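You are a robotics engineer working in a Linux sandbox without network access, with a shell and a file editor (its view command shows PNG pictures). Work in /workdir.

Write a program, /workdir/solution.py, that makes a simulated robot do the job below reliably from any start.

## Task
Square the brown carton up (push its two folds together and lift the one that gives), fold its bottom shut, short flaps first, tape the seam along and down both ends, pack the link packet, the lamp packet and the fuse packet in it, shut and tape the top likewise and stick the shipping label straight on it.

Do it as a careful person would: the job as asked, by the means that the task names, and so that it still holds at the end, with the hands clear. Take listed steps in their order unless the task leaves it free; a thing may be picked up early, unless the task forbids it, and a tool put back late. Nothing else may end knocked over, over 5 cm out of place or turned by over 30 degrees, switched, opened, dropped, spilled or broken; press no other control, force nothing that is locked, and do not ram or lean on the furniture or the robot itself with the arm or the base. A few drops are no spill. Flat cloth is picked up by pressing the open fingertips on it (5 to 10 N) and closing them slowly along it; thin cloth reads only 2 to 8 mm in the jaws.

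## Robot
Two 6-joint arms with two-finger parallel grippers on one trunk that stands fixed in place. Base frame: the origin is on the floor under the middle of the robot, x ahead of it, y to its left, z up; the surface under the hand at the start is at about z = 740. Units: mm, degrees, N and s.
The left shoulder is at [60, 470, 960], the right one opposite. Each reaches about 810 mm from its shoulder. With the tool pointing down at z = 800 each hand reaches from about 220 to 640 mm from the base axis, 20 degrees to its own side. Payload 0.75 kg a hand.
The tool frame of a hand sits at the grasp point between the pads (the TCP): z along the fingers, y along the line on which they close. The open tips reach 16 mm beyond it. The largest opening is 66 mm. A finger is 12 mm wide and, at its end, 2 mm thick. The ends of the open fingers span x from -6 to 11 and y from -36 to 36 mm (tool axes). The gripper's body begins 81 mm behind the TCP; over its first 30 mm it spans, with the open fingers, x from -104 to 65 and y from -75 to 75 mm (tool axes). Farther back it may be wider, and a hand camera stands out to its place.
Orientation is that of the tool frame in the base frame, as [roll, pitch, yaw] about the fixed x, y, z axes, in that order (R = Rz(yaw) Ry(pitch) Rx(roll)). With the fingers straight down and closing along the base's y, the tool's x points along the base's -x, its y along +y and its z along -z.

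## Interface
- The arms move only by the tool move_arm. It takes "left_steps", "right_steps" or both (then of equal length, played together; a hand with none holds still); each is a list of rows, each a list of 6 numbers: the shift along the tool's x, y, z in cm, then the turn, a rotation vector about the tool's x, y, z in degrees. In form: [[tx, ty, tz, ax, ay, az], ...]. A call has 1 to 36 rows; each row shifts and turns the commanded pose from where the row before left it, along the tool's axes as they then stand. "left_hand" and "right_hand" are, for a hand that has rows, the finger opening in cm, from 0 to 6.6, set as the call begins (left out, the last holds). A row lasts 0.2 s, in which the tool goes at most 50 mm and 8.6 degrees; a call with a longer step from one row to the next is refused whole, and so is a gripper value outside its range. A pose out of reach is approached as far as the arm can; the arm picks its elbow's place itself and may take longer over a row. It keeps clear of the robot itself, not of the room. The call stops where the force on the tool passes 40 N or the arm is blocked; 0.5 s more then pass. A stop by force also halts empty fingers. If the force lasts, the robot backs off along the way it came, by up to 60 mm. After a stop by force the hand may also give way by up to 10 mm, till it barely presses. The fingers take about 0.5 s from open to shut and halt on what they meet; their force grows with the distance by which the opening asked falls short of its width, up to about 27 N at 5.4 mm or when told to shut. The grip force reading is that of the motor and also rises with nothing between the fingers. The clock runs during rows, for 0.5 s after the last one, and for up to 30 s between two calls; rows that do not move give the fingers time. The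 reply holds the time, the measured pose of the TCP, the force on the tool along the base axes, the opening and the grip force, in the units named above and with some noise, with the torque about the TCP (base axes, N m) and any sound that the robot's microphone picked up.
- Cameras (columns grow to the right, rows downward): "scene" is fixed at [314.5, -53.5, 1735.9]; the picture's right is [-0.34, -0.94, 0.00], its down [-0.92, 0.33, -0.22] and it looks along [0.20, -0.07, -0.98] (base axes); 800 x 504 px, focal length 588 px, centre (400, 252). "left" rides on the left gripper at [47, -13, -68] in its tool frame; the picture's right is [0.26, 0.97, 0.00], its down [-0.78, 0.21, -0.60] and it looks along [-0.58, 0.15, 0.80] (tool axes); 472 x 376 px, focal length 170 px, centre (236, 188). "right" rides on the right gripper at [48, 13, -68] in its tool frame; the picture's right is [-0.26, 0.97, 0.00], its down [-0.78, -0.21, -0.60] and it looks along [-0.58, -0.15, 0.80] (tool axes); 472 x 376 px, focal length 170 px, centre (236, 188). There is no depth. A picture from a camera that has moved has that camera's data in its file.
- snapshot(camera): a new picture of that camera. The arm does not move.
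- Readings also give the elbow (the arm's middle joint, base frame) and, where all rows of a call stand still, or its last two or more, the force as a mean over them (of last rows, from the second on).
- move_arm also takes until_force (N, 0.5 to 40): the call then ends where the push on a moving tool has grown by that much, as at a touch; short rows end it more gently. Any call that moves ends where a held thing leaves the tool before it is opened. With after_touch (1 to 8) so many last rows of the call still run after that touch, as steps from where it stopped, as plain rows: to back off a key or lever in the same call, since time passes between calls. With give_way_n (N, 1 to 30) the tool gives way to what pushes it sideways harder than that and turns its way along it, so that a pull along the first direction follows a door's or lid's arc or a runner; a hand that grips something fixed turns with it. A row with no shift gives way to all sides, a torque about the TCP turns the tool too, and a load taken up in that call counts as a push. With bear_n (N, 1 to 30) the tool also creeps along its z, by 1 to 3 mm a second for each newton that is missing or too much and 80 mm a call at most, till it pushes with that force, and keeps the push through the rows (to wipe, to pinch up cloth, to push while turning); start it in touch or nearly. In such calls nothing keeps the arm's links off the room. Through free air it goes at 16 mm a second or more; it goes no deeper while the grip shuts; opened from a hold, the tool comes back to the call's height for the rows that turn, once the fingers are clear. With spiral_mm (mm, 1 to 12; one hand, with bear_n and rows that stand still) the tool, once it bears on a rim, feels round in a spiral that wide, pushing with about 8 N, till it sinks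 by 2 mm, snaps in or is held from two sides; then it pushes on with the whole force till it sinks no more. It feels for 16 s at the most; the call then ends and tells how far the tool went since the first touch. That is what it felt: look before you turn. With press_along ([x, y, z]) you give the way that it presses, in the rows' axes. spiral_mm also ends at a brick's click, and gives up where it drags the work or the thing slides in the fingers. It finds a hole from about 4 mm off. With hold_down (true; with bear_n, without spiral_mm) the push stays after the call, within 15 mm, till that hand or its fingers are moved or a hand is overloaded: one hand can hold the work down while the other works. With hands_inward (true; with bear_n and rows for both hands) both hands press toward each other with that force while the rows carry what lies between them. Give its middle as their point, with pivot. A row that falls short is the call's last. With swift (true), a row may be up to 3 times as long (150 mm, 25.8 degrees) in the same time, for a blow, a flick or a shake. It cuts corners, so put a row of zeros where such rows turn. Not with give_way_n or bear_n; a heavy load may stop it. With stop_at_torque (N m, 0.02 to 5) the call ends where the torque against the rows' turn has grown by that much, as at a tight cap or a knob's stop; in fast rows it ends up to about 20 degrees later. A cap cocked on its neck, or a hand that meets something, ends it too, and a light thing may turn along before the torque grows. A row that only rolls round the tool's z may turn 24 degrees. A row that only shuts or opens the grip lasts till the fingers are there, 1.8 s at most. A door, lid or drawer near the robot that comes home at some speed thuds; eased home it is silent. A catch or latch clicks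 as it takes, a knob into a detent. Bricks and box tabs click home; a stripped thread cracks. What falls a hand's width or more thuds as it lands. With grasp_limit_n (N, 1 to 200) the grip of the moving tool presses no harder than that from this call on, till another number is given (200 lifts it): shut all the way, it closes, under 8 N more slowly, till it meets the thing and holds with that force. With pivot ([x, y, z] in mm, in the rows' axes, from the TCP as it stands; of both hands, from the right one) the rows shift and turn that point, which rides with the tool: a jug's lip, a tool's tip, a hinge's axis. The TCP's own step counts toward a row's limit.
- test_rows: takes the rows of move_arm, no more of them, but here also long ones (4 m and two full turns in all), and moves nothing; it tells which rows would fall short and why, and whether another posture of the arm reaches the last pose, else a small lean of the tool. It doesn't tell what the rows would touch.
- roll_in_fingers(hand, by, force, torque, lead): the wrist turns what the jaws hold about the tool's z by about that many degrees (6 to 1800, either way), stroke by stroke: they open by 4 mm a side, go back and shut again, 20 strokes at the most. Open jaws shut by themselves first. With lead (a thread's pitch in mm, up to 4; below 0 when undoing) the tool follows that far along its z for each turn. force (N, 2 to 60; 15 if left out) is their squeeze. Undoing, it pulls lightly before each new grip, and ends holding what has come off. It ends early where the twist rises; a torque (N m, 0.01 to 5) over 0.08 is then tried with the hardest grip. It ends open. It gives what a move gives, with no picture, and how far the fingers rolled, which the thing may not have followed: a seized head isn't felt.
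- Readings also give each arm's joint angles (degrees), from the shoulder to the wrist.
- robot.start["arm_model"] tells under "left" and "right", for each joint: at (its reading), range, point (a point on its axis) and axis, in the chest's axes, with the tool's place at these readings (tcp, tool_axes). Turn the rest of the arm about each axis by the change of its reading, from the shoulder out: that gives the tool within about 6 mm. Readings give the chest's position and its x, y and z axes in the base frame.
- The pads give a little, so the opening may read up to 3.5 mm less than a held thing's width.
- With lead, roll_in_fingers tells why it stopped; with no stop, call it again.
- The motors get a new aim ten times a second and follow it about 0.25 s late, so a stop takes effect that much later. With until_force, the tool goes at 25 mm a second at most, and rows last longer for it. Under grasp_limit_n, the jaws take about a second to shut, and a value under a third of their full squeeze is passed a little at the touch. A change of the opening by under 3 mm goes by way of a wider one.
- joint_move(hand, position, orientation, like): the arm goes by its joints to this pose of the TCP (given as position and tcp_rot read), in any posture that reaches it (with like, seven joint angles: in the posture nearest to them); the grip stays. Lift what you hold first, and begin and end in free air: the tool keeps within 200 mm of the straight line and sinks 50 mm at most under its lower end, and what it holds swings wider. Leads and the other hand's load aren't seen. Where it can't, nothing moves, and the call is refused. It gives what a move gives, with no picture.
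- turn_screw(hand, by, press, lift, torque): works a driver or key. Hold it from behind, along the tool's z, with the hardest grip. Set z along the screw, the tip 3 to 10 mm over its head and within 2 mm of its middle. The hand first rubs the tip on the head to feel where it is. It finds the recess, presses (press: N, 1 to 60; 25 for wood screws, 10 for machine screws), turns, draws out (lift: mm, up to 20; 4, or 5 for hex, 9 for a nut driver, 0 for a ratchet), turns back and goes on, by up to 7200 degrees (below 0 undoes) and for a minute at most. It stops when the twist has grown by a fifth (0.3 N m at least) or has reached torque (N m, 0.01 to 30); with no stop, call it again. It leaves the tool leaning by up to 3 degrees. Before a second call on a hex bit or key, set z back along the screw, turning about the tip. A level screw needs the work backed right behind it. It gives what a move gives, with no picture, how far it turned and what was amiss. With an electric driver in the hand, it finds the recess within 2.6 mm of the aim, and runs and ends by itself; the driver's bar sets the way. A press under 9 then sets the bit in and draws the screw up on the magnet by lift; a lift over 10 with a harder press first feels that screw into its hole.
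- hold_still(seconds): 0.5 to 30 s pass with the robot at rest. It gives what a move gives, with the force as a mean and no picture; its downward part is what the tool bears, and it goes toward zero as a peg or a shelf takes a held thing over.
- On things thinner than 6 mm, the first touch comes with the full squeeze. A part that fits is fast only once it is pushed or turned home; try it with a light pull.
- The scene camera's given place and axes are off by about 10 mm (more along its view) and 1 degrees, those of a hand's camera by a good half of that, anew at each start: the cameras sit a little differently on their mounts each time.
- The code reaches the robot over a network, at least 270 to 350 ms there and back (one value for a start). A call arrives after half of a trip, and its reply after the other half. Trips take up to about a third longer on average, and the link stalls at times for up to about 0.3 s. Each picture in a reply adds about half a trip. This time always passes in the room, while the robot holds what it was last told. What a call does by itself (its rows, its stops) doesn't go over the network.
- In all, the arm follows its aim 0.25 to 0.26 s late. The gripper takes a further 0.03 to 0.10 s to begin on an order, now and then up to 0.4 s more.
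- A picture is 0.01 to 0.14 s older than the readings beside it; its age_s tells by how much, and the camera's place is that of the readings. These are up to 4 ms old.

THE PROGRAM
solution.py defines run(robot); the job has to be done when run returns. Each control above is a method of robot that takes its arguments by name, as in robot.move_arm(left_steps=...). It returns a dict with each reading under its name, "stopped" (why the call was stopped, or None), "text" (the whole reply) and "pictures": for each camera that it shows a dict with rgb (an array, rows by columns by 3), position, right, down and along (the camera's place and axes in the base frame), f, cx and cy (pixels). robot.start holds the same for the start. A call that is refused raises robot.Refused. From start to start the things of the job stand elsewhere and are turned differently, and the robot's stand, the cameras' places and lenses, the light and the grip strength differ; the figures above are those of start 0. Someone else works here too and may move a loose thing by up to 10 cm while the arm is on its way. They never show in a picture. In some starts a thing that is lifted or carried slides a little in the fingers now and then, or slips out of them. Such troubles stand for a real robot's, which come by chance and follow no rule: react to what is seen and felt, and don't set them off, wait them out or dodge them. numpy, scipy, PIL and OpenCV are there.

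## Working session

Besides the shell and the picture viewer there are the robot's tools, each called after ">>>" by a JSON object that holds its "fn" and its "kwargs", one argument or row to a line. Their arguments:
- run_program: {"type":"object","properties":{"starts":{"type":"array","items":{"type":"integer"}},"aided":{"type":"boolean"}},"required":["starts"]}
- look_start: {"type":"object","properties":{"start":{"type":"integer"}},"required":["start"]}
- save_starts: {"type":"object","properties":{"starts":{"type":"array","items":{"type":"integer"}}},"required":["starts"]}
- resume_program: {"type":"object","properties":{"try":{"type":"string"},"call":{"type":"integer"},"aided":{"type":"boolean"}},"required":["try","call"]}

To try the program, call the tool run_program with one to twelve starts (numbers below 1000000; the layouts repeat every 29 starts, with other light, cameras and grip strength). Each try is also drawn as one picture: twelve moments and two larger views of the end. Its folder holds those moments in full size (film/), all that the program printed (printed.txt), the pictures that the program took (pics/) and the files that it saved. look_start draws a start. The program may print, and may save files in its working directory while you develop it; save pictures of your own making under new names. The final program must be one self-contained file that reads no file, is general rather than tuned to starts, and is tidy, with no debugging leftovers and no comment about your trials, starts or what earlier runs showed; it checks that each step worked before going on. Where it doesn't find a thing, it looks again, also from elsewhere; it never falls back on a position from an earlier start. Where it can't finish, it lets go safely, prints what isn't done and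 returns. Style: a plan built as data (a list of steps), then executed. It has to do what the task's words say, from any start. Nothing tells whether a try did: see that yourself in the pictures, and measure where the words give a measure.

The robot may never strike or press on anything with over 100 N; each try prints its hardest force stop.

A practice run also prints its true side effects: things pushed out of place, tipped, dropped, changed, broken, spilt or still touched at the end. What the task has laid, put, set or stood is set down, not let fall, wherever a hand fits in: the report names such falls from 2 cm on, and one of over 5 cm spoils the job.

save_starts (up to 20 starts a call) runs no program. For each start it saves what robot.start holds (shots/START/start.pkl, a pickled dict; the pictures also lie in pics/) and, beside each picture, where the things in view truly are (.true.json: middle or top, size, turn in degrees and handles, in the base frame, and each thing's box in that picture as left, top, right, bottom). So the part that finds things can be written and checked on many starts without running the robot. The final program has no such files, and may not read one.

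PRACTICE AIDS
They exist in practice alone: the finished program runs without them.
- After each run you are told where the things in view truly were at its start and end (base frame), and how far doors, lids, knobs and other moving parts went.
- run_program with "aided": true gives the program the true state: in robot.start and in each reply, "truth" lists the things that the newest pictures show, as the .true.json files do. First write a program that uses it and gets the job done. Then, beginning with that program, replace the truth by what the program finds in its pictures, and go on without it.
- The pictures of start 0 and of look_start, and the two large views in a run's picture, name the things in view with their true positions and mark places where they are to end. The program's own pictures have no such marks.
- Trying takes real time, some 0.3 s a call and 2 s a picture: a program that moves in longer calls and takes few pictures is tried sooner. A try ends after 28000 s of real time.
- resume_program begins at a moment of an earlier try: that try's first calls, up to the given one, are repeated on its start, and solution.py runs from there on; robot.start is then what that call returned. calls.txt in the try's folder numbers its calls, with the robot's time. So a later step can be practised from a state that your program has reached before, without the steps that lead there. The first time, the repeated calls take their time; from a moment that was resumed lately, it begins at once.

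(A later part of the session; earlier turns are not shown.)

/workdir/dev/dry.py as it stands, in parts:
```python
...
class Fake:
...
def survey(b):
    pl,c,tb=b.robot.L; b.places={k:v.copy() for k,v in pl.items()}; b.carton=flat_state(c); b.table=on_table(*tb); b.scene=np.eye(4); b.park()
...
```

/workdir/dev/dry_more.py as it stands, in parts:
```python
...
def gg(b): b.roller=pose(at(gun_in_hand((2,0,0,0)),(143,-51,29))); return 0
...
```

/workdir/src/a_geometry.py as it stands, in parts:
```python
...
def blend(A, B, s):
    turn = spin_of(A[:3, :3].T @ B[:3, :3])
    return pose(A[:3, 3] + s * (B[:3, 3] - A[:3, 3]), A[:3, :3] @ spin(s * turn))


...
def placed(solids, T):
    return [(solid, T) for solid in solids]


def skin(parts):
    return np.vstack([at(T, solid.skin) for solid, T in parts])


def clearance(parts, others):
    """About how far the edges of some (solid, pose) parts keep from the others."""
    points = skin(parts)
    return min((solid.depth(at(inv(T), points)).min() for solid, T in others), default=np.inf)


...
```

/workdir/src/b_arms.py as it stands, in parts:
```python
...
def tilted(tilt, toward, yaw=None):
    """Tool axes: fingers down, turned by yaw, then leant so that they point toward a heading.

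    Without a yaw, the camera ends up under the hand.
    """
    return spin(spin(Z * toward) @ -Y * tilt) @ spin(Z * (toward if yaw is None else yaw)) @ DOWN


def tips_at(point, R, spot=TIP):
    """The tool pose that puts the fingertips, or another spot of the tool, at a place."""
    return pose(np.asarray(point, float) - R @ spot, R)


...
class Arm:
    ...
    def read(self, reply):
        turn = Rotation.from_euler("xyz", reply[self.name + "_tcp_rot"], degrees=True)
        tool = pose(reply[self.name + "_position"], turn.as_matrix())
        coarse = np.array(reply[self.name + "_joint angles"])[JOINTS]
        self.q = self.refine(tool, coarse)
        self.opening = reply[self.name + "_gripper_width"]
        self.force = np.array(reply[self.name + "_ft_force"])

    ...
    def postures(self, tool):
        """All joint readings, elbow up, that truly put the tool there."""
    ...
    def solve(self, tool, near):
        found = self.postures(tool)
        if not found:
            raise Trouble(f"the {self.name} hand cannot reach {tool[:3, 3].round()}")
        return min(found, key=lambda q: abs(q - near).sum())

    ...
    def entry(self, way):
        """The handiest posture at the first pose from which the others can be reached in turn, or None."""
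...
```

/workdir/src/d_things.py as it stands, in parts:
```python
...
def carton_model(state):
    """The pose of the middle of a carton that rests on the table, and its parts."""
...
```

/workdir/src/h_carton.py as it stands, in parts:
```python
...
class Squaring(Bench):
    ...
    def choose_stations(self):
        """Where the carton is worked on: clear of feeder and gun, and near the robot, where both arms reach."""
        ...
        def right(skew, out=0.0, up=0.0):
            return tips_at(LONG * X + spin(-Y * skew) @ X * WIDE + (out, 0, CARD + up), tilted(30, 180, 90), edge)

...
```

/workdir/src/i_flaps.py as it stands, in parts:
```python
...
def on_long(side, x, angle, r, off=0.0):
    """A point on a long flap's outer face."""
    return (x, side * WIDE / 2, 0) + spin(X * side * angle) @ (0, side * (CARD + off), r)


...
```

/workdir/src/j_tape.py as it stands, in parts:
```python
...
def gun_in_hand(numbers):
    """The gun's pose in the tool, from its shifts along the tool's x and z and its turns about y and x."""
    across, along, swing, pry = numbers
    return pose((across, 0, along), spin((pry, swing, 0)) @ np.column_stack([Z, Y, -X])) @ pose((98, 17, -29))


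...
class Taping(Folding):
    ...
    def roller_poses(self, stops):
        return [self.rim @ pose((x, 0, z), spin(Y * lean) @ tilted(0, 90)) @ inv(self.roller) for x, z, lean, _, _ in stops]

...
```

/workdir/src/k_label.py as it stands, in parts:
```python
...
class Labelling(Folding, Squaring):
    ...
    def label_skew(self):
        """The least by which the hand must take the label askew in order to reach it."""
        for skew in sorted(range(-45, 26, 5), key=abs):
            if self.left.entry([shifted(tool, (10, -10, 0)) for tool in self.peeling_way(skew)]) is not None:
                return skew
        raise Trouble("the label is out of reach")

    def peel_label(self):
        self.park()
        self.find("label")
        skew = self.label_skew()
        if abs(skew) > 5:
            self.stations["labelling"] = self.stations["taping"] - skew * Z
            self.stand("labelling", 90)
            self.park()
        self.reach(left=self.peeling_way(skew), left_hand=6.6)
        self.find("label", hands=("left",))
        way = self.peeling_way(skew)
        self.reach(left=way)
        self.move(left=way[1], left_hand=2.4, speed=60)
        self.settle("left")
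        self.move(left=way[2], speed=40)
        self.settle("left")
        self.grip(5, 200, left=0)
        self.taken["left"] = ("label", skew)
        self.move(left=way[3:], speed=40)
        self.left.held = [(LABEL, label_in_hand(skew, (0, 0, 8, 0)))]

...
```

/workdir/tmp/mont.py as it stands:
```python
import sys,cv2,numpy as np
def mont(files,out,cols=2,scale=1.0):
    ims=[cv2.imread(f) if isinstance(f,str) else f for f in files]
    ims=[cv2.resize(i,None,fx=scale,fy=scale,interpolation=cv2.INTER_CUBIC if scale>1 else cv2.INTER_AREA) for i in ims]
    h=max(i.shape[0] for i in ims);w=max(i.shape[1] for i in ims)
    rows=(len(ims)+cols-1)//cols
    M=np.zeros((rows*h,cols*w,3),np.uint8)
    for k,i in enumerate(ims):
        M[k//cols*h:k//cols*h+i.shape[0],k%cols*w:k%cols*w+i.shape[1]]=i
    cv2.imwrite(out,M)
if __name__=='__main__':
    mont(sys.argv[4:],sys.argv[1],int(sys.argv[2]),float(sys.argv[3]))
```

```bash
cd /workdir; cat dev/lib.py dev/dry.py dev/dry_more.py; cat solution.py
```

```text
import os,glob,pickle,time,sys,json
os.environ.setdefault('OMP_NUM_THREADS','1')
for _f in sorted(glob.glob('/workdir/src/*.py')): exec(compile(open(_f).read(),_f,'exec'))
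np.set_printoptions(precision=1, suppress=True, linewidth=200)
sys.path.append('/workdir/tmp')
from mont import mont
def draw(view,parts=(),s=1.0,col=(0,255,0),im=None):
    if im is None: im=cv2.resize(cv2.cvtColor(np.uint8(view.rgb),cv2.COLOR_RGB2BGR),None,fx=s,fy=s,interpolation=cv2.INTER_CUBIC)
    if len(parts):
        for p in view.outline(parts,4)[2]: cv2.circle(im,tuple(np.int32((p+.5)*s*16-8)),12,col,-1,cv2.LINE_AA,4)
    return im
class Proxy:
    def __init__(s,robot,n=0): s._r=robot; s.n=n; s.start=robot.start; s.last=robot.start; s.Refused=robot.Refused; s.truth={}; s.note(robot.start)
    def note(s,r):
        if 'truth' in r: s.truth={t['name'].replace('brown carton ',''):t for t in r['truth']}
        for l in r.get('text','').split('\n'):
            if l and not l.startswith(('left_','right_','time_s','chest','taken')) and 'joints allow' not in l and 'stops so far' not in l: print(f'  [{s.n}]',l[:200])
    def __getattr__(s,k):
        def f(**kw):
            s.n+=1; r=getattr(s._r,k)(**kw); s.note(r)
            if 'time_s' in r: s.last=r
            return r
        return f
def sig(r): return np.r_[r['time_s'],r['left_joint angles'],r['right_joint angles']]
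def check(b,name,wait=True):
    if wait: b.wait(0.5)
    keep(b)
    p=b.robot; d={k:v for k,v in b.__dict__.items() if k!='robot'}
    pickle.dump((sig(p.last),p.n,d),open(f'ck_{name}.pkl','wb')); print(f'CK {name} call {p.n} t {p.last["time_s"]}')
def saved(run,call):
    f=open(f'/workdir/runs/{run}/states.pkl','rb'); best=None
    while True:
        try: n,d=pickle.load(f)
        except EOFError: return best
        if n<=call: best=d
def keep(b):
    with open('states.pkl','ab') as f: pickle.dump((b.robot.n,{k:v for k,v in b.__dict__.items() if k not in('robot','views')}),f)
def begin(robot,run=None,call=None,cls=None):
    sys.stdout=open('log.txt','w',buffering=1)
    cls=cls or globals().get('Job',Bench); p=Proxy(robot)
    if run:
        b=cls.__new__(cls); b.__dict__.update(saved(run,call)); b.robot=p; p.n=call; b.resumed=run
        fresh=cls(Proxy(type('R',(),dict(start=pickle.load(open('/workdir/shots/0/start.pkl','rb')),Refused=None))))
        for o,n in [(b,fresh)]+[(b.arms[h],fresh.arms[h]) for h in HANDS]:
            for k,v in n.__dict__.items(): o.__dict__.setdefault(k,v)
        return b
    if robot.start['time_s']>0:
        best=None
        for f in sorted(glob.glob('/workdir/runs/*/ck_*.pkl'),key=os.path.getmtime)[::-1][:600]:
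            try: s,n,d=pickle.load(open(f,'rb'))
            except Exception: continue
            e=abs(s-sig(robot.start)).sum()
            if best is None or e<best[0]: best=(e,f,n,d)
            if e<.01: break
        b=cls.__new__(cls); b.__dict__.update(best[3]); b.robot=p; p.n=best[2]; b.resumed=best[1].split('ck_')[-1][:-4]; print('resumed',best[1][13:],round(best[0],1))
        return b
    b=cls(p); b.resumed=None; return b
def tr(b):
    T=b.robot.truth; o=''
    for n,t in T.items():
        if 'now' in t: o+=f" {''.join(w[0] for w in n.split()[:2])}={t['now']:.0f}"
        elif n in('brown carton','red tape gun'): o+=f" {n.split()[-1]}={np.array(t['centre'],int)} y{t['yaw']:.0f} t{t['tilt']}"
    return o
def st(b,h):
    a=b.arms[h]; return f"{h[0]}: tip {at(a.now,TIP)} err {at(a.now,TIP)-at(a.aimed,TIP)} dq {a.q-a.goal} F {a.force} w {a.opening}"
FILM=[]
def shot(b,name='scene',centre=(430,-170,800),size=520,parts=(),tag='',px=380):
    v=b.look(name); im=draw(v,parts)
    if name=='scene':
        c=v.project(np.array(centre,float)); r=size/2*v.f/np.linalg.norm(v.camera[:3,3]-centre); s=px/(2*r)
        im=cv2.warpAffine(im,np.array([[s,0,px/2-s*c[0]],[0,s,px*.4-s*c[1]]]),(px,int(px*.8)),flags=cv2.INTER_CUBIC)
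    else: im=cv2.resize(im[::-1,::-1],(px,int(px*.8)),interpolation=cv2.INTER_AREA)
    im=np.uint8(255*(im/255.)**.75); cv2.putText(im,f'{b.robot.n} {tag}',(3,14),0,.45,(0,255,255),1)
    FILM.append(im); mont(FILM,'m.png',4); return v
START=int(os.getcwd().split('start')[-1].split('_')[0]) if 'start' in os.getcwd() else -1
def tg(b):
    t=b.robot.truth.get('red tape gun')
    if not t: return 'no gun'
    I=inv(b.right.now); c=at(I,t['centre']); h=at(I,t['handles'][0]) if 'handles' in t else c*0; d=c-h
    return f"gun tilt {t['tilt']} in tool: c {c} h {h} swing {np.degrees(np.arctan2(d[0],d[2])):.1f} pry {np.degrees(np.arctan2(d[1],np.hypot(d[0],d[2]))):.1f} low {t['foot_top_z'][0]}"
def true_roller(b):
    """roller frame in the tool: z=u, y=v, x=-w"""
    t=b.robot.truth['red tape gun']; I=inv(b.right.now); c=at(I,t['centre']); d=c-at(I,t['handles'][0])
    R=spin(Y*np.degrees(np.arctan2(d[0],d[2]))); return pose(c+R@[0,-51,143],R)
def s2(b,h,P=None):
    a=b.arms[h]; P=TIP if P is None else P[:3,3]; return f"{h[0]} {at(a.now,P).round()} e{(at(a.now,P)-at(a.aimed,P)).round()} F{a.force.round()}".replace('.','')
DRY=False
_take=Body.take
def _logged(b,r):
    o=_take(b,r); keep(b)
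    with open('joints.txt','a') as f:
        for h,a in b.arms.items():
            J=a.jacobian(a.q); tau=-(np.degrees(J[:3].T@a.force)/1000+J[3:].T@np.array(r[h+'_moment']))
            f.write(' '.join(f'{v:.3f}' for v in np.r_[h=='right',a.q,a.refine(a.told,a.refine(a.told,a.goal))-a.q,tau,a.sag(a.q)])+'\n')
    return o
Body.take=_logged
_look=Bench.look
def _kept(b,name):
    v=_look(b,name)
    pickle.dump(dict(name=name,png=cv2.imencode('.png',np.uint8(v.rgb))[1],f=v.f,centre=v.centre,camera=v.camera,balance=v.balance,
        arms={h:(a.now,a.opening,a.q,[a.base@F for F in a.frames(a.q+a.offset)]) for h,a in b.arms.items()},truth=b.robot.truth,state=getattr(b,'carton',None)),open(f'v{b.robot.n:03d}_{name}.pkl','wb'))
    return v
Bench.look=_kept
def load_view(f):
    d=pickle.load(open(f,'rb')); C=d['camera']
    v=View(d['name'],dict(rgb=cv2.imdecode(d['png'],1),f=d['f'],cx=d['centre'][0]+.5,cy=d['centre'][1]+.5,position=C[:3,3],along=C[:3,2],right=C[:3,0]),d['balance'])
    for h,(T,w,q,F) in d['arms'].items(): v.blockers+=placed(fingers(round(w))+HAND_SOLIDS*(h!=v.name),T)+[(s,F[k]) for k,s in LINK_SOLIDS.items() if h!=v.name]
    v.truth,v.arms,v.state=d['truth'],d['arms'],d['state']; return v
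def true_skew(T):
    for n,f in (('left wall',lambda a:a),('right wall',lambda a:a),('back wall',lambda a:180-a)):
        if n in T: return f(T[n]['now'])
    return 90.
SIDES=('front','right','back','left')
def true_state(T,guess):
    s=np.array(guess,float); s[SKEW]=true_skew(T) if any(n+' wall' in T for n in SIDES) else s[SKEW]
    names=['brown carton']+[n+' wall' for n in SIDES[1:]]+[f'{n} {e} flap' for e in ('bottom','top') for n in SIDES]
    for i,n in enumerate(names[4:]):
        if n in T: s[5+i]=T[n]['now']
    def res(x):
        t=s.copy(); t[:4]=x[:4]; M,parts=carton_model(t)
        r=[at(P,S.points.mean(0))+Z*x[4]-T[n]['centre'] for n,(S,P) in zip(names,parts) if n in T]
        if 'inside' in T: r.append(at(parts[0][1],[100,-42,70])+Z*x[4]-T['inside']['top'])
        return np.r_[np.ravel(r),.002*(x[:4]-s[:4])]
    o=least_squares(res,np.r_[s[:4],0]); s[:4]=o.x[:4]; true_state.extra=(round(o.x[4],1),round(abs(o.fun).max(),1)); return s
def see(b,tag='',name='scene'):
    v=shot(b,name,tag=str(tag))
    if not DRY: b.carton=true_state(b.robot.truth,b.carton); print(tag,'|',b.carton[:5],b.carton[5:].round().astype(int),*true_state.extra)
    return carton_model(b.carton)[0]
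def heard(b): return ' '.join(l for l in b.robot.last.get('text','').split('\n') if l.startswith('heard'))

def thumb(v,parts,centre,tag,px=300,size=560):
    im=draw(v,parts)
    if v.name=='scene':
        c=v.project(np.array(centre,float)); r=size/2*v.f/np.linalg.norm(v.camera[:3,3]-centre); s=px/(2*r)
        im=cv2.warpAffine(im,np.array([[s,0,px/2-s*c[0]],[0,s,px*.4-s*c[1]]]),(px,int(px*.8)),flags=cv2.INTER_CUBIC)
    else: im=cv2.resize(im[::-1,::-1],(px,int(px*.8)),interpolation=cv2.INTER_AREA)
    im=np.uint8(255*(im/255.)**.75); cv2.putText(im,tag,(3,14),0,.45,(0,255,255),1); return im
def _hook(cls,name,after):
    f=getattr(cls,name)
    def g(b,*a,**k):
        r=f(b,*a,**k)
        if not DRY:
            try: after(b,r,*a,**k)
            except Exception as e: print('hook',name,repr(e))
        return r
    setattr(cls,name,g)
_best=best_fit
def best_fit(*a,**k):
    r=_best(*a,**k); SH.append(round(float(r[0]),2)); return r
SH=[]
def who(skip=('g','after','_located','_found','locate','find','_trace','play','move','stay','swing','reach','grip','_logged','take')):
    f=sys._getframe(1)
    while f.f_code.co_name in skip: f=f.f_back
    return f'{f.f_code.co_name}:{f.f_lineno}'
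def _located(b,r,*a,**k):
    o=f'[{b.robot.n}] loc {who()} {b.carton[:5].round()} {SH[-1]}'
    if b.robot.truth:
        t=true_state(b.robot.truth,b.carton); e=b.carton-t; E=FLAPS[b.upper_end]; o+=f' err {e[:5]} fl {t[E].round()} {b.carton[E][::2].round()}'
        if abs(true_state.extra[0])>2 or true_state.extra[1]>3: o+=f' !{true_state.extra[0]},{true_state.extra[1]}'
    print(o)
def _found(b,r,*names,**k):
    o=f'[{b.robot.n}] find'
    for n in names:
        t=[t for m,t in b.robot.truth.items() if m in(n+' packet','red tape '+n,'shipping '+n)]
        o+=f' {n}{b.places[n].round()}'
        if t:
            e=b.places[n]-np.r_[t[0]['centre'][:2],t[0]['yaw']+90*(n=='label')]; e[2]=wrap(e[2],180)
            if abs(e).max()>2.5: o+=f'E{e.round()}'
    print(o,SH[-len(names):])
def _trace(b,r,*a,**k):
    with open('trace.txt','a') as f: f.write(f"[{b.robot.n}] {who()} "+' '.join(s2(b,h,pose(b.arms[h].spot))+f' w{b.arms[h].opening:.0f}' for h in a[0])+' '+str(b.robot.last.get('heard') or '')+'\n')
_hook(Bench,'locate',_located); _hook(Bench,'find',_found); _hook(Body,'play',_trace)
def _named(f):
    def g(b,*a):
        if not DRY: keep(b)
        print(f'DO {f.__name__} {" ".join(map(str,a))} call {b.robot.n} t {b.robot.last["time_s"]:.0f}')
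        try: f(b,*a)
        except Trouble:
            import traceback; print('  at',[f'{f.name}:{f.lineno}' for f in traceback.extract_tb(sys.exc_info()[2]) if f.name!='g'][:4],b.robot.n); raise
    return g
def steps(b,first=0,last=None,skip=0,tries=None,upto=None):
    for i,step in list(enumerate(PLAN))[first:last]:
        if not DRY: keep(b)
        print(f'STEP {i} {step.what} call {b.robot.n} t {b.robot.last["time_s"]:.0f}')
        acts=[(_named(f),*a) for f,*a in step.actions][skip if i==first else 0:upto]
        if not attempt(b,step._replace(actions=acts,tries=tries or step.tries)): print('FAILED'); return False
    if not DRY: keep(b)
    print(f'END call {b.robot.n} t {b.robot.last["time_s"]:.0f}'); return True
def _gun(b,r):
    o=f'[{b.robot.n}] gun {who()} roller {b.roller[:3,3]} swing {spin_of(b.roller)[1]:.1f} {SH[-1]} w{b.right.opening}'
    if 'red tape gun' in b.robot.truth: o+=f" err {at(b.right.held[0][1],[0,0,29])-at(inv(b.right.now),b.robot.truth['red tape gun']['centre'])} true swing {tg(b).split('swing')[1][:5]}"
    print(o)
def _label(b,r,*a):
    t=b.robot.truth.get('shipping label'); print(f'[{b.robot.n}] label',r,SH[-1],t and (at(inv(b.rim),t['centre']),wrap(t['yaw']-b.carton[2],90),t.get('tilt')))
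_hook(Taping,'gauge_gun',_gun); _hook(Labelling,'gauge_label',_label)
"""python dev/dry.py LAYOUTS... : run the plan on an ideal kinematic robot with ideal eyes"""
import sys,os
sys.path.insert(0,'/workdir/dev')
import lib
from lib import *
lib.DRY=True
def layout(k):
    f=f'/workdir/ck/layout{k}.pkl'
    if not os.path.exists(f):
        s0=pickle.load(open(f'/workdir/shots/{k}/start.pkl','rb')); T={}
        for g in glob.glob(f'/workdir/shots/{k}/pics/*.true.json'): T.update({t['name'].replace('brown carton ',''):t for t in json.load(open(g))['things']})
        P=lambda n,a=0:np.r_[T[n]['centre'][:2],T[n]['yaw']+a]
        pl={n:P(n+' packet') for n in PACKETS}; pl['label']=P('shipping label',90); V=[View('scene',s0['pictures']['scene'])]
        pl['gun']=P('red tape gun') if 'red tape gun' in T else {1:np.r_[480,-470,10.],6:np.r_[464,-506,10.]}.get(k,find_gun(V)[1])
        c=true_state(T,flat_state(find_flat(V))); tb=search(V,"table",0,[oblong((0,400),(-800,0))],np.arange(-12,13,2),((100,700),(-560,560)),"grey")[0]
        pickle.dump((pl,c[:3],tb),open(f,'wb'))
    return pickle.load(open(f,'rb'))
class Fake:
    Refused=KeyError; truth={}
    def __init__(s,k): s.start=pickle.load(open(f'/workdir/shots/{k}/start.pkl','rb')); s.n=0; s.last={'time_s':0}; s.L=layout(k)
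    def __getattr__(s,k):
        def f(**kw):
            s.n+=1; s.last['time_s']+=.9+.2*max([len(v) for n,v in kw.items() if n.endswith('_steps')]+[0])
            for h in HANDS:
                if h+'_hand' in kw:
                    w=kw[h+'_hand']*10; a=s.b.arms[h]
                    for n,p in s.b.places.items():
                        if w==0 and clearance(placed(fingers(0),a.aimed),parts_of(n,p))<0: w={'gun':21.7,'label':0}.get(n) if n not in PACKETS else PACKETS[n][0]-1
                    a.opening=w
            return {}
        return f
def take(b,r):
    for a in b.arms.values(): a.q=a.goal.copy()
    if abs(b.right.push[1])>15: b.right.q=b.right.solve(shifted(b.right.now,12*Y),b.right.q)
    if b.right.push.any(): b.sounds+=['rip']*6+['snap']
def survey(b):
    pl,c,tb=b.robot.L; b.places={k:v.copy() for k,v in pl.items()}; b.carton=flat_state(c); b.table=on_table(*tb); b.scene=np.eye(4); b.park()
Body.take=take; Bench.find=lambda *a,**k:None; Bench.locate=lambda *a,**k:0.; PLAN[0].actions[0]=(survey,)
Job.seen_inside=lambda b,n:n not in b.places and not b.taken
_room=Body.room; _swing=Body.swing
def room(b,*a): r=_room(b,*a); b._r.append(r); return r
def swing(b,*a,**k):
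    b._r=[]; _swing(b,*a,**k)
    if max(b._r)<0 or len(b._r)>16: print('   route',who(),len(b._r),round(max(b._r)))
Body.room=room; Body.swing=swing
_set=Job.set_packet
def setp(b,n,h,p): print('  ',n,h[0],round(np.degrees(np.arccos(-b.arms[h].aimed[2,2].clip(-1,1)))),p.round(),end=''); _set(b,n,h,p)
Job.set_packet=setp
if os.path.exists('/workdir/dev/dry_more.py'): exec(open('/workdir/dev/dry_more.py').read())
def go(r,last=None):
    b=r.b=Job(r); t=time.time()
    for i,step in enumerate(PLAN[:last]):
        try:
            for f,*a in step.actions: f(b,*a)
        except Trouble as e:
            import traceback; print(' FAIL',step.what,e,[f'{f.name}:{f.lineno}' for f in traceback.extract_tb(e.__traceback__)][1:4]); return False
    print(' ok',r.n,'calls',round(r.last['time_s']),'s cpu',round(time.time()-t),[v[:2].round().tolist() for v in b.stations.values()]); report(); return True
if __name__=='__main__':
    for k in sys.argv[2:] or range(19):
        r=Fake(int(k)); print(k,r.L[2],end=''); go(r,int(sys.argv[1]))
_entry=Arm.entry; _reach=Body.reach
def reach(b,left=None,right=None,**k):
    try: _reach(b,left,right,**k)
    except Trouble:
        for h,w in zip(HANDS,(left,right)):
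            if w is not None and b.arms[h].entry(np.reshape(w,(-1,4,4))) is None:
                a=b.arms[h]; print('\n  ',h,[(round(np.linalg.norm(at(T,-200*Z)-a.shoulder)),*[q[3:].round().astype(int).tolist() for q in a.postures(T)[:1]]) for T in np.reshape(w,(-1,4,4))])
        raise
Body.reach=reach
_onward=Arm.onward
def onward(a,q,T,*m):
    try: return _onward(a,q,T,*m)
    except Trouble:
        if sys._getframe(1).f_code.co_name=='move': print('\n  from',q,a.postures(T),round(np.linalg.norm(at(T,-200*Z)-a.shoulder)))
        raise
Arm.onward=onward

def gg(b): b.roller=pose(at(gun_in_hand((2,0,0,0)),(143,-51,29))); return 0
Job.gauge_gun=gg; Job.gauge_label=lambda b,s:(0,0,0,0); Bench.views=lambda *a:[]; lib.tape_seen=lambda v,p,a:np.ones(3); lib.fit=lambda *a:(1,(0,0,0))
_play=Body.play; WORST={}
def play(b,track,**k):
    f=sys._getframe(1)
    while f.f_code.co_name in('move','stay','grip','roll','settle'): f=f.f_back
    if f.f_code.co_name!='swing' and os.environ.get('V'):
        w=f'{f.f_code.co_name}:{f.f_lineno}'; n=len(next(iter(track.values())))
        for i in list(range(0,n,3))+[n-1]:
            Q={h:track[h][i][0] if h in track else a.goal for h,a in b.arms.items()}; P={h:a.parts(Q[h]) for h,a in b.arms.items()}
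            vals={'arms':min(clearance(P['left'],P['right']),clearance(P['right'],P['left']))-15}
            for h in track:
                a=b.arms[h]; vals[h[0]+'reach']=588-np.linalg.norm(a.frames(Q[h])[4][:3,3]-a.shoulder); vals[h[0]+'q5']=abs(Q[h][4])-10
                vals[h[0]+'things']=clearance(P[h][2:9],b.things('carton')+placed(FURNITURE,np.eye(4)))-3
                C=carton_model(b.carton)[1]
                if f.f_code.co_name in('pack','stick_label','peel_label','pick_packet','check_tape','lay_tape'): vals[h[0]+'carton']=min(clearance(P[h][2:9],C),clearance(C,P[h][2:9]))-3
            for key,v in vals.items():
                if v<0: WORST[w,key]=min(WORST.get((w,key),0),v)
    return _play(b,track,**k)
Body.play=play
def report():
    if WORST: print('    '+', '.join(f'{w} {k} {v:.0f}' for (w,k),v in WORST.items()))
    WORST.clear()
import sys; sys.path.insert(0,'/workdir/dev')
from lib import *
def run(robot):
    b=begin(robot); steps(b)
```

```bash
cd /workdir; sed -i 's/range(-45, 26, 5)/range(-25, 46, 5)/; s/self.stations\["taping"\] - skew \* Z/self.stations["taping"] + skew * Z/' src/k_label.py
cat > tmp/hold.py <<'E'
import sys; sys.path.insert(0,'/workdir/dev')
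from dry import *
r=Fake(0); b=r.b=Job(r); survey(b); b.choose_stations()
names=['f1','f2','rail','stem','housing','cam','l1','l2','l3','handle','roll','roller','plate']
for roll in (-90,90):
  for cx in (360,390):
    b.carton=np.r_[cx,-200,-90,roll,90,np.zeros(8)]; b.carton[FLAPS[b.upper_end]]=90
    if roll>0: b.carton[5:]=90
    gg(b); b.right.held=placed(GUN,gun_in_hand((2,0,0,0))); b.left.opening=0; b.right.opening=22
    W=b.roller_poses(OVER_THE_TOP+UP_THE_FIRST_END); W=[blend(a,c,s) for a,c in zip(W,W[1:]) for s in (0,.33,.66)]
    q=b.right.entry(W); R=[]
    for T in W: q=b.right.solve(T,q); R.append(b.right.parts(q))
    for x,t,h,y in ((-38,62,62,187),(-38,62,62,170),(-38,62,62,152),(-38,66,62,187),(-38,62,68,193),(-20,62,62,187),(-50,62,70,195),(-38,70,62,160)):
        T=b.rim@tips_at(on_long(NEAR,x,90,82,3),tilted(t,h,y)); P=b.left.postures(T)
        if not P: print(roll,cx,(x,t,h,y),'unreach'); continue
        L=b.left.parts(P[0]); o=[]
        for k,parts in enumerate(R):
            for i,l in enumerate(L):
                for j,p in enumerate(parts):
                    if np.linalg.norm(at(l[1],l[0].points.mean(0))-at(p[1],p[0].points.mean(0)))<260: o.append((round(min(clearance([l],[p]),clearance([p],[l]))),k//3,names[i],names[j]))
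        o.sort(); seen=[]; [seen.append(v) for v in o if v[2:] not in [s[2:] for s in seen]]
        print(roll,cx,(x,t,h,y),round(np.linalg.norm(at(T,-200*Z)-b.left.shoulder)),seen[:3],'furn',round(clearance(L,placed(FURNITURE,np.eye(4)))),'cart',round(clearance(L[2:],carton_model(b.carton)[1])))
E
python tmp/hold.py
```

```text
-90 360 (-38, 62, 62, 187) 560 [(-10, 3, 'rail', 'roll'), (-9, 10, 'f2', 'plate'), (-8, 1, 'rail', 'plate')] furn 66 cart 13
-90 360 (-38, 62, 62, 170) 560 [(-9, 2, 'rail', 'roll'), (-7, 2, 'rail', 'plate'), (-7, 10, 'f2', 'plate')] furn 64 cart 7
-90 360 (-38, 62, 62, 152) 560 [(-14, 3, 'housing', 'roll'), (-9, 10, 'f2', 'plate'), (-6, 3, 'housing', 'plate')] furn 69 cart 12
-90 360 (-38, 66, 62, 187) 554 [(-9, 10, 'f2', 'plate'), (-5, 2, 'rail', 'roll'), (-4, 1, 'rail', 'plate')] furn 62 cart 8
-90 360 (-38, 62, 68, 193) 575 [(-8, 10, 'f2', 'plate'), (-3, 1, 'rail', 'plate'), (-1, 2, 'rail', 'roll')] furn 53 cart 13
-90 360 (-20, 62, 62, 187) 577 [(-10, 6, 'rail', 'roll'), (-8, 5, 'rail', 'plate'), (-3, 10, 'f2', 'plate')] furn 63 cart 13
-90 360 (-50, 62, 70, 195) 569 [(-9, 10, 'f2', 'plate'), (-2, 1, 'rail', 'plate'), (-1, 10, 'f2', 'roller')] furn 48 cart 14
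-90 360 (-38, 70, 62, 160) 550 [(-9, 10, 'f2', 'plate'), (-4, 4, 'housing', 'roll'), (-2, 10, 'f1', 'plate')] furn 68 cart 3
-90 390 (-38, 62, 62, 187) 568 [(-10, 3, 'rail', 'roll'), (-9, 10, 'f2', 'plate'), (-8, 1, 'rail', 'plate')] furn 68 cart 13
-90 390 (-38, 62, 62, 170) 568 [(-9, 2, 'rail', 'roll'), (-7, 2, 'rail', 'plate'), (-7, 10, 'f2', 'plate')] furn 68 cart 7
-90 390 (-38, 62, 62, 152) 569 [(-14, 3, 'housing', 'roll'), (-9, 10, 'f2', 'plate'), (-6, 3, 'housing', 'plate')] furn 68 cart 12
-90 390 (-38, 66, 62, 187) 563 [(-9, 10, 'f2', 'plate'), (-5, 2, 'rail', 'roll'), (-4, 1, 'rail', 'plate')] furn 68 cart 8
-90 390 (-38, 62, 68, 193) 583 [(-8, 10, 'f2', 'plate'), (-3, 1, 'rail', 'plate'), (-1, 2, 'rail', 'roll')] furn 60 cart 13
-90 390 (-20, 62, 62, 187) 585 [(-10, 6, 'rail', 'roll'), (-8, 5, 'rail', 'plate'), (-3, 10, 'f2', 'plate')] furn 58 cart 13
-90 390 (-50, 62, 70, 195) 576 [(-9, 10, 'f2', 'plate'), (-2, 1, 'rail', 'plate'), (-1, 10, 'f2', 'roller')] furn 63 cart 14
-90 390 (-38, 70, 62, 160) 558 [(-9, 10, 'f2', 'plate'), (-4, 4, 'housing', 'roll'), (-2, 10, 'f1', 'plate')] furn 68 cart 3
90 360 (-38, 62, 62, 187) 557 [(-10, 3, 'rail', 'roll'), (-9, 10, 'f2', 'plate'), (-8, 1, 'rail', 'plate')] furn 41 cart 13
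90 360 (-38, 62, 62, 170) 557 [(-9, 2, 'rail', 'roll'), (-7, 2, 'rail', 'plate'), (-7, 10, 'f2', 'plate')] furn 42 cart 7
90 360 (-38, 62, 62, 152) 558 [(-14, 3, 'housing', 'roll'), (-9, 10, 'f2', 'plate'), (-6, 3, 'housing', 'plate')] furn 43 cart 12
90 360 (-38, 66, 62, 187) 554 [(-9, 10, 'f2', 'plate'), (-5, 2, 'rail', 'roll'), (-4, 1, 'rail', 'plate')] furn 28 cart 8
90 360 (-38, 62, 68, 193) 573 [(-8, 10, 'f2', 'plate'), (-3, 1, 'rail', 'plate'), (-1, 2, 'rail', 'roll')] furn 39 cart 13
90 360 (-20, 62, 62, 187) 575 [(-10, 6, 'rail', 'roll'), (-8, 5, 'rail', 'plate'), (-3, 10, 'f2', 'plate')] furn 40 cart 13
90 360 (-50, 62, 70, 195) 566 [(-9, 10, 'f2', 'plate'), (-2, 1, 'rail', 'plate'), (-1, 10, 'f2', 'roller')] furn 39 cart 14
90 360 (-38, 70, 62, 160) 551 [(-9, 10, 'f2', 'plate'), (-4, 4, 'housing', 'roll'), (-2, 10, 'f1', 'plate')] furn 14 cart 3
90 390 (-38, 62, 62, 187) 566 [(-10, 3, 'rail', 'roll'), (-9, 10, 'f2', 'plate'), (-8, 1, 'rail', 'plate')] furn 47 cart 13
90 390 (-38, 62, 62, 170) 566 [(-9, 2, 'rail', 'roll'), (-7, 2, 'rail', 'plate'), (-7, 10, 'f2', 'plate')] furn 49 cart 7
90 390 (-38, 62, 62, 152) 566 [(-14, 3, 'housing', 'roll'), (-9, 10, 'f2', 'plate'), (-6, 3, 'housing', 'plate')] furn 50 cart 12
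90 390 (-38, 66, 62, 187) 562 [(-9, 10, 'f2', 'plate'), (-5, 2, 'rail', 'roll'), (-4, 1, 'rail', 'plate')] furn 31 cart 8
90 390 (-38, 62, 68, 193) 581 [(-8, 10, 'f2', 'plate'), (-3, 1, 'rail', 'plate'), (-1, 2, 'rail', 'roll')] furn 48 cart 13
90 390 (-20, 62, 62, 187) 583 [(-10, 6, 'rail', 'roll'), (-8, 5, 'rail', 'plate'), (-3, 10, 'f2', 'plate')] furn 49 cart 13
90 390 (-50, 62, 70, 195) 574 [(-9, 10, 'f2', 'plate'), (-2, 1, 'rail', 'plate'), (-1, 10, 'f2', 'roller')] furn 46 cart 14
90 390 (-38, 70, 62, 160) 559 [(-9, 10, 'f2', 'plate'), (-4, 4, 'housing', 'roll'), (-2, 10, 'f1', 'plate')] furn 28 cart 3
```

```bash
cd /workdir; cat > tmp/hold.py <<'E'
import sys; sys.path.insert(0,'/workdir/dev')
from dry import *
r=Fake(0); b=r.b=Job(r); survey(b); b.choose_stations()
names=['f1','f2','rail','stem','housing','cam','l1','l2','l3','handle','roll','roller','plate']
gg(b); b.right.held=placed(GUN,gun_in_hand((2,0,0,0))); b.left.opening=0; b.right.opening=22
for cx in (360,395):
    b.carton=np.r_[cx,-200,-90,-90,90,np.zeros(8)]; b.carton[FLAPS[b.upper_end]]=90
    print(cx,[((x,z),min(l for l in range(0,50) if b.right.postures(b.roller_poses([(x,z,l,0,0)])[0]))) for x,z in ((-115,-52),(-115,-20),(-115,6),(-111,14),(-100,17),(-90,15),(-138,45),(-130,25),(-138,0),(-128,-52))])
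b.carton[0]=370
W=b.roller_poses(OVER_THE_TOP+UP_THE_FIRST_END[:-2]+((-100,17,26,0,0),(-90,15,26,0,0))); W=[blend(a,c,s) for a,c in zip(W,W[1:]) for s in (0,.5)]+W[-1:]
q=b.right.entry(W); R=[]
for T in W: q=b.right.solve(T,q); R.append(b.right.parts(q))
for x,t,h in ((-30,62,64),(-30,66,68)):
  for ro in range(0,360,30):
        T=b.rim@tips_at(on_long(NEAR,x,90,82,3),tilted(t,h,h+ro)); P=b.left.postures(T)
        if not P: print((x,t,h,ro),'unreach'); continue
        L=b.left.parts(P[0]); o=[]
        for k,parts in enumerate(R):
            for i,l in enumerate(L[:6]):
                for j,p in enumerate(parts):
                    if np.linalg.norm(at(l[1],l[0].points.mean(0))-at(p[1],p[0].points.mean(0)))<200: o.append((round(min(clearance([l],[p]),clearance([p],[l]))),k/2,names[i],names[j]))
        o.sort(); seen=[]; [seen.append(v) for v in o if v[2:] not in [s[2:] for s in seen]]
        print((x,t,h,ro),round(np.linalg.norm(at(T,-200*Z)-b.left.shoulder)),P[0][3:].round(),seen[:2],'furn',round(clearance(L,placed(FURNITURE,np.eye(4)))),'cart',round(clearance(L[2:],carton_model(b.carton)[1])),round(skin(L[:2])[:,2].min()-b.rim[2,3]-3.5))
E
python tmp/hold.py
```

```text
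360 [((-115, -52), 3), ((-115, -20), 7), ((-115, 6), 10), ((-111, 14), 11), ((-100, 17), 10), ((-90, 15), 8), ((-138, 45), 18), ((-130, 25), 14), ((-138, 0), 12), ((-128, -52), 5)]
395 [((-115, -52), 7), ((-115, -20), 11), ((-115, 6), 14), ((-111, 14), 15), ((-100, 17), 14), ((-90, 15), 13), ((-138, 45), 22), ((-130, 25), 18), ((-138, 0), 16), ((-128, -52), 8)]
(-30, 62, 64, 0) 581 [-62.  49.  79.] [(-11, 1.5, 'housing', 'roll'), (-8, 2.5, 'housing', 'plate')] furn 62 cart 0 -1
(-30, 62, 64, 30) 579 [-62.  48. 110.] [(-24, 2.0, 'housing', 'roll'), (-17, 3.5, 'housing', 'plate')] furn 63 cart -1 -1
(-30, 62, 64, 60) 577 [-63.  48. 141.] [(-24, 2.0, 'housing', 'roll'), (-18, 5.0, 'housing', 'plate')] furn 64 cart 7 0
(-30, 62, 64, 90) 575 [-64.  48. 172.] [(-13, 3.5, 'housing', 'roll'), (-9, 11.0, 'f2', 'plate')] furn 64 cart 5 3
(-30, 62, 64, 120) 575 [ -64.   48. -158.] [(-7, 3.0, 'rail', 'roll'), (-7, 6.0, 'rail', 'plate')] furn 64 cart 13 0
(-30, 62, 64, 150) 576 [ -64.   48. -128.] [(-7, 7.0, 'rail', 'roll'), (-6, 2.5, 'rail', 'plate')] furn 40 cart 17 -1
(-30, 62, 64, 180) 577 [-64.  48. -98.] [(-8, 11.0, 'cam', 'roll'), (-6, 9.5, 'cam', 'plate')] furn 19 cart 25 -1
(-30, 62, 64, 210) 579 [-63.  48. -69.] [(-8, 7.5, 'cam', 'plate'), (-7, 11.0, 'f2', 'plate')] furn 17 cart 8 -1
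(-30, 62, 64, 240) 581 [-62.  49. -40.] [(-9, 7.5, 'cam', 'plate'), (-7, 11.0, 'cam', 'roll')] furn 34 cart 10 0
(-30, 62, 64, 270) 583 [-62.  49. -11.] [(-8, 5.5, 'cam', 'roll'), (-7, 5.0, 'cam', 'plate')] furn 60 cart 6 3
(-30, 62, 64, 300) 583 [-62.  49.  19.] [(-7, 3.0, 'rail', 'roll'), (-7, 6.0, 'rail', 'plate')] furn 60 cart 1 0
(-30, 62, 64, 330) 583 [-62.  49.  49.] [(-7, 7.0, 'rail', 'roll'), (-6, 2.5, 'rail', 'plate')] furn 61 cart 0 -1
(-30, 66, 68, 0) 586 [-68.  53.  85.] [(-2, 11.0, 'f1', 'plate'), (-1, 1.5, 'housing', 'plate')] furn 57 cart -1 -1
(-30, 66, 68, 30) 584 [-68.  53. 116.] [(-7, 2.0, 'housing', 'roll'), (-6, 3.5, 'housing', 'plate')] furn 58 cart -1 -1
(-30, 66, 68, 60) 582 [-69.  52. 147.] [(-8, 6.5, 'housing', 'plate'), (-7, 2.0, 'housing', 'roll')] furn 59 cart 4 0
(-30, 66, 68, 90) 580 [111. -52.  -2.] [(-3, 11.0, 'f2', 'plate'), (3, 1.5, 'rail', 'plate')] furn 59 cart 5 2
(-30, 66, 68, 120) 580 [ -70.   52. -152.] [(-3, 11.0, 'f2', 'plate'), (-1, 2.0, 'rail', 'plate')] furn 59 cart 10 0
(-30, 66, 68, 150) 581 [ -69.   52. -122.] [(-1, 2.0, 'rail', 'plate'), (2, 11.0, 'f2', 'plate')] furn 33 cart 14 -1
(-30, 66, 68, 180) 583 [-69.  53. -93.] [(-1, 1.5, 'cam', 'plate'), (0, 10.5, 'f2', 'plate')] furn 6 cart 18 -1
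(-30, 66, 68, 210) 585 [-68.  53. -64.] [(-3, 7.5, 'cam', 'plate'), (-1, 6.0, 'cam', 'roll')] furn 6 cart 4 -1
(-30, 66, 68, 240) 587 [-68.  53. -35.] [(-3, 8.0, 'cam', 'plate'), (-1, 10.5, 'cam', 'roll')] furn 28 cart 8 0
(-30, 66, 68, 270) 588 [-67.  54.  -6.] [(-2, 5.0, 'cam', 'plate'), (1, 4.5, 'cam', 'roll')] furn 54 cart 5 2
(-30, 66, 68, 300) 589 [-67.  54.  24.] [(-1, 2.0, 'rail', 'plate'), (0, 11.0, 'f1', 'plate')] furn 55 cart -1 0
(-30, 66, 68, 330) 588 [-67.  53.  54.] [(-1, 2.0, 'rail', 'plate'), (1, 11.0, 'f1', 'plate')] furn 56 cart 0 -1
```

```bash
cd /workdir; python - <<'E'
s=open('tmp/hold.py').read()
s=s.replace("for cx in (360,395):\n    b.carton=np.r_[cx,-200","for cx in (360,):\n    b.carton=np.r_[cx,-178").replace("(-100,17,26,0,0),(-90,15,26,0,0)","(-100,17,22,0,0),(-90,15,22,0,0)").replace("((-30,62,64),(-30,66,68))","((-30,65,72),(-26,65,76))").replace("range(0,360,30)","(95,110,125)")
open('tmp/hold.py','w').write(s)
E
python tmp/hold.py; cat dev/tape039.py
```

```text
360 [((-115, -52), 6), ((-115, -20), 10), ((-115, 6), 13), ((-111, 14), 13), ((-100, 17), 12), ((-90, 15), 11), ((-138, 45), 20), ((-130, 25), 17), ((-138, 0), 15), ((-128, -52), 8)]
(-30, 65, 72, 95) 571 [110. -55.   6.] [(0, 11.0, 'f2', 'plate'), (3, 1.5, 'rail', 'plate')] furn 65 cart 10 2
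(-30, 65, 72, 110) 571 [ -70.   55. -158.] [(2, 1.5, 'rail', 'plate'), (2, 11.0, 'f2', 'plate')] furn 65 cart 12 1
(-30, 65, 72, 125) 571 [ -70.   55. -143.] [(2, 11.0, 'f2', 'plate'), (3, 2.5, 'rail', 'plate')] furn 52 cart 13 0
(-26, 65, 76, 95) 587 [113. -61.   3.] [(6, 11.0, 'f2', 'plate'), (7, 1.5, 'rail', 'plate')] furn 56 cart 14 2
(-26, 65, 76, 110) 587 [ -67.   61. -162.] [(6, 1.5, 'rail', 'plate'), (8, 10.5, 'f2', 'plate')] furn 56 cart 14 1
(-26, 65, 76, 125) 587 [ -67.   61. -147.] [(5, 1.0, 'f2', 'plate'), (7, 1.0, 'f2', 'roller')] furn 43 cart 15 0
import sys; sys.path.insert(0,'/workdir/dev')
from exp import *
def run(robot):
    b=begin(robot); F=rim(b)
    def go(*way,speed=35):
        b.move(right=[rol(b,F,x,z,l) for x,z,l,n,f in way],push={'right':[f*F[:3,:3]@[np.cos(np.radians(n)),0,-np.sin(np.radians(n))] for x,z,l,n,f in way]},speed=speed)
        print(way[-1],at(inv(F)@b.right.now,b.Rl[:3,3]).round(),b.right.force.round(),b.right.opening)
    b.move(push={'right':-13*Z}); go((90,15,48,90,13))
    go((92,17,50,90,0),(122,15,72,90,0),(122,-2,80,180,0))
    for f in (3,6,9): go((115,-2,80,180,f))
    for z in (-14,-26,-38,-50): go((115,z,80,180,10))
    for l in (55,45,38,32,26):
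        go((115+max(45-l,0)*.5,-50,l,180,4))
        if 'snap' in heard(b): break
    go((160,-50,45,180,0),speed=100)
    b.move(right=rol(b,F,135,-45,72,85)); shot(b,'right'); print(tg(b))
    b.move(push={'left':0*Z},rest=1); b.move(left=pose(Z*60)@b.left.aimed); b.right.spot=TIP; check(b,'taped')
    put_gun(b); b.jump('right',PARK['right']); b.jump('left',PARK['left']); see(b,'gun'); b.look('right'); print(tr(b))
    flip(b,90,(400,-150,-90),-55); flip(b,90,(380,-150,-90),-65,shift=12); check(b,'upright')
    flip(b,0,(355,-20,-90),0,40,10); b.jump('right',PARK['right']); b.jump('left',PARK['left']); see(b,'moved'); check(b,'moved')
    places={'link':(492,222,-180),'lamp':(397,224,-66),'fuse':(302,231,0)}
    for n,x,fl in (('link',30,7),('lamp',-30,7),('fuse',0,44)):
        M=on_table(*b.carton[:3]); A,B,hold=pack_poses(n,places[n],M,x,fl); E=pack_poses(n,places[n],M,-15,fl)[1]; up=lambda P,z:pose(Z*(TABLE+z-at(P,TIP)[2]))@P
        b.jump('left',up(A,90),A,up(A,215),up(E,215),B); b.move(left=up(A,55),left_hand=6.6); b.settle('left'); b.move(left=A,speed=60); b.grip(left=0,limit=18,rows=6); print(b.left.opening)
        b.move(left=[up(A,215),up(E,215),up(B,120)],rest=1); b.settle('left'); shot(b,'left')
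        b.move(left=B,speed=50,rest=1); print(s2(b,'left')); see(b,n); b.grip(left=PACKETS[n][0]+10); b.move(left=[up(B,200),pose(Y*150)@up(B,220)]); see(b,n)
    check(b,'packed')
```

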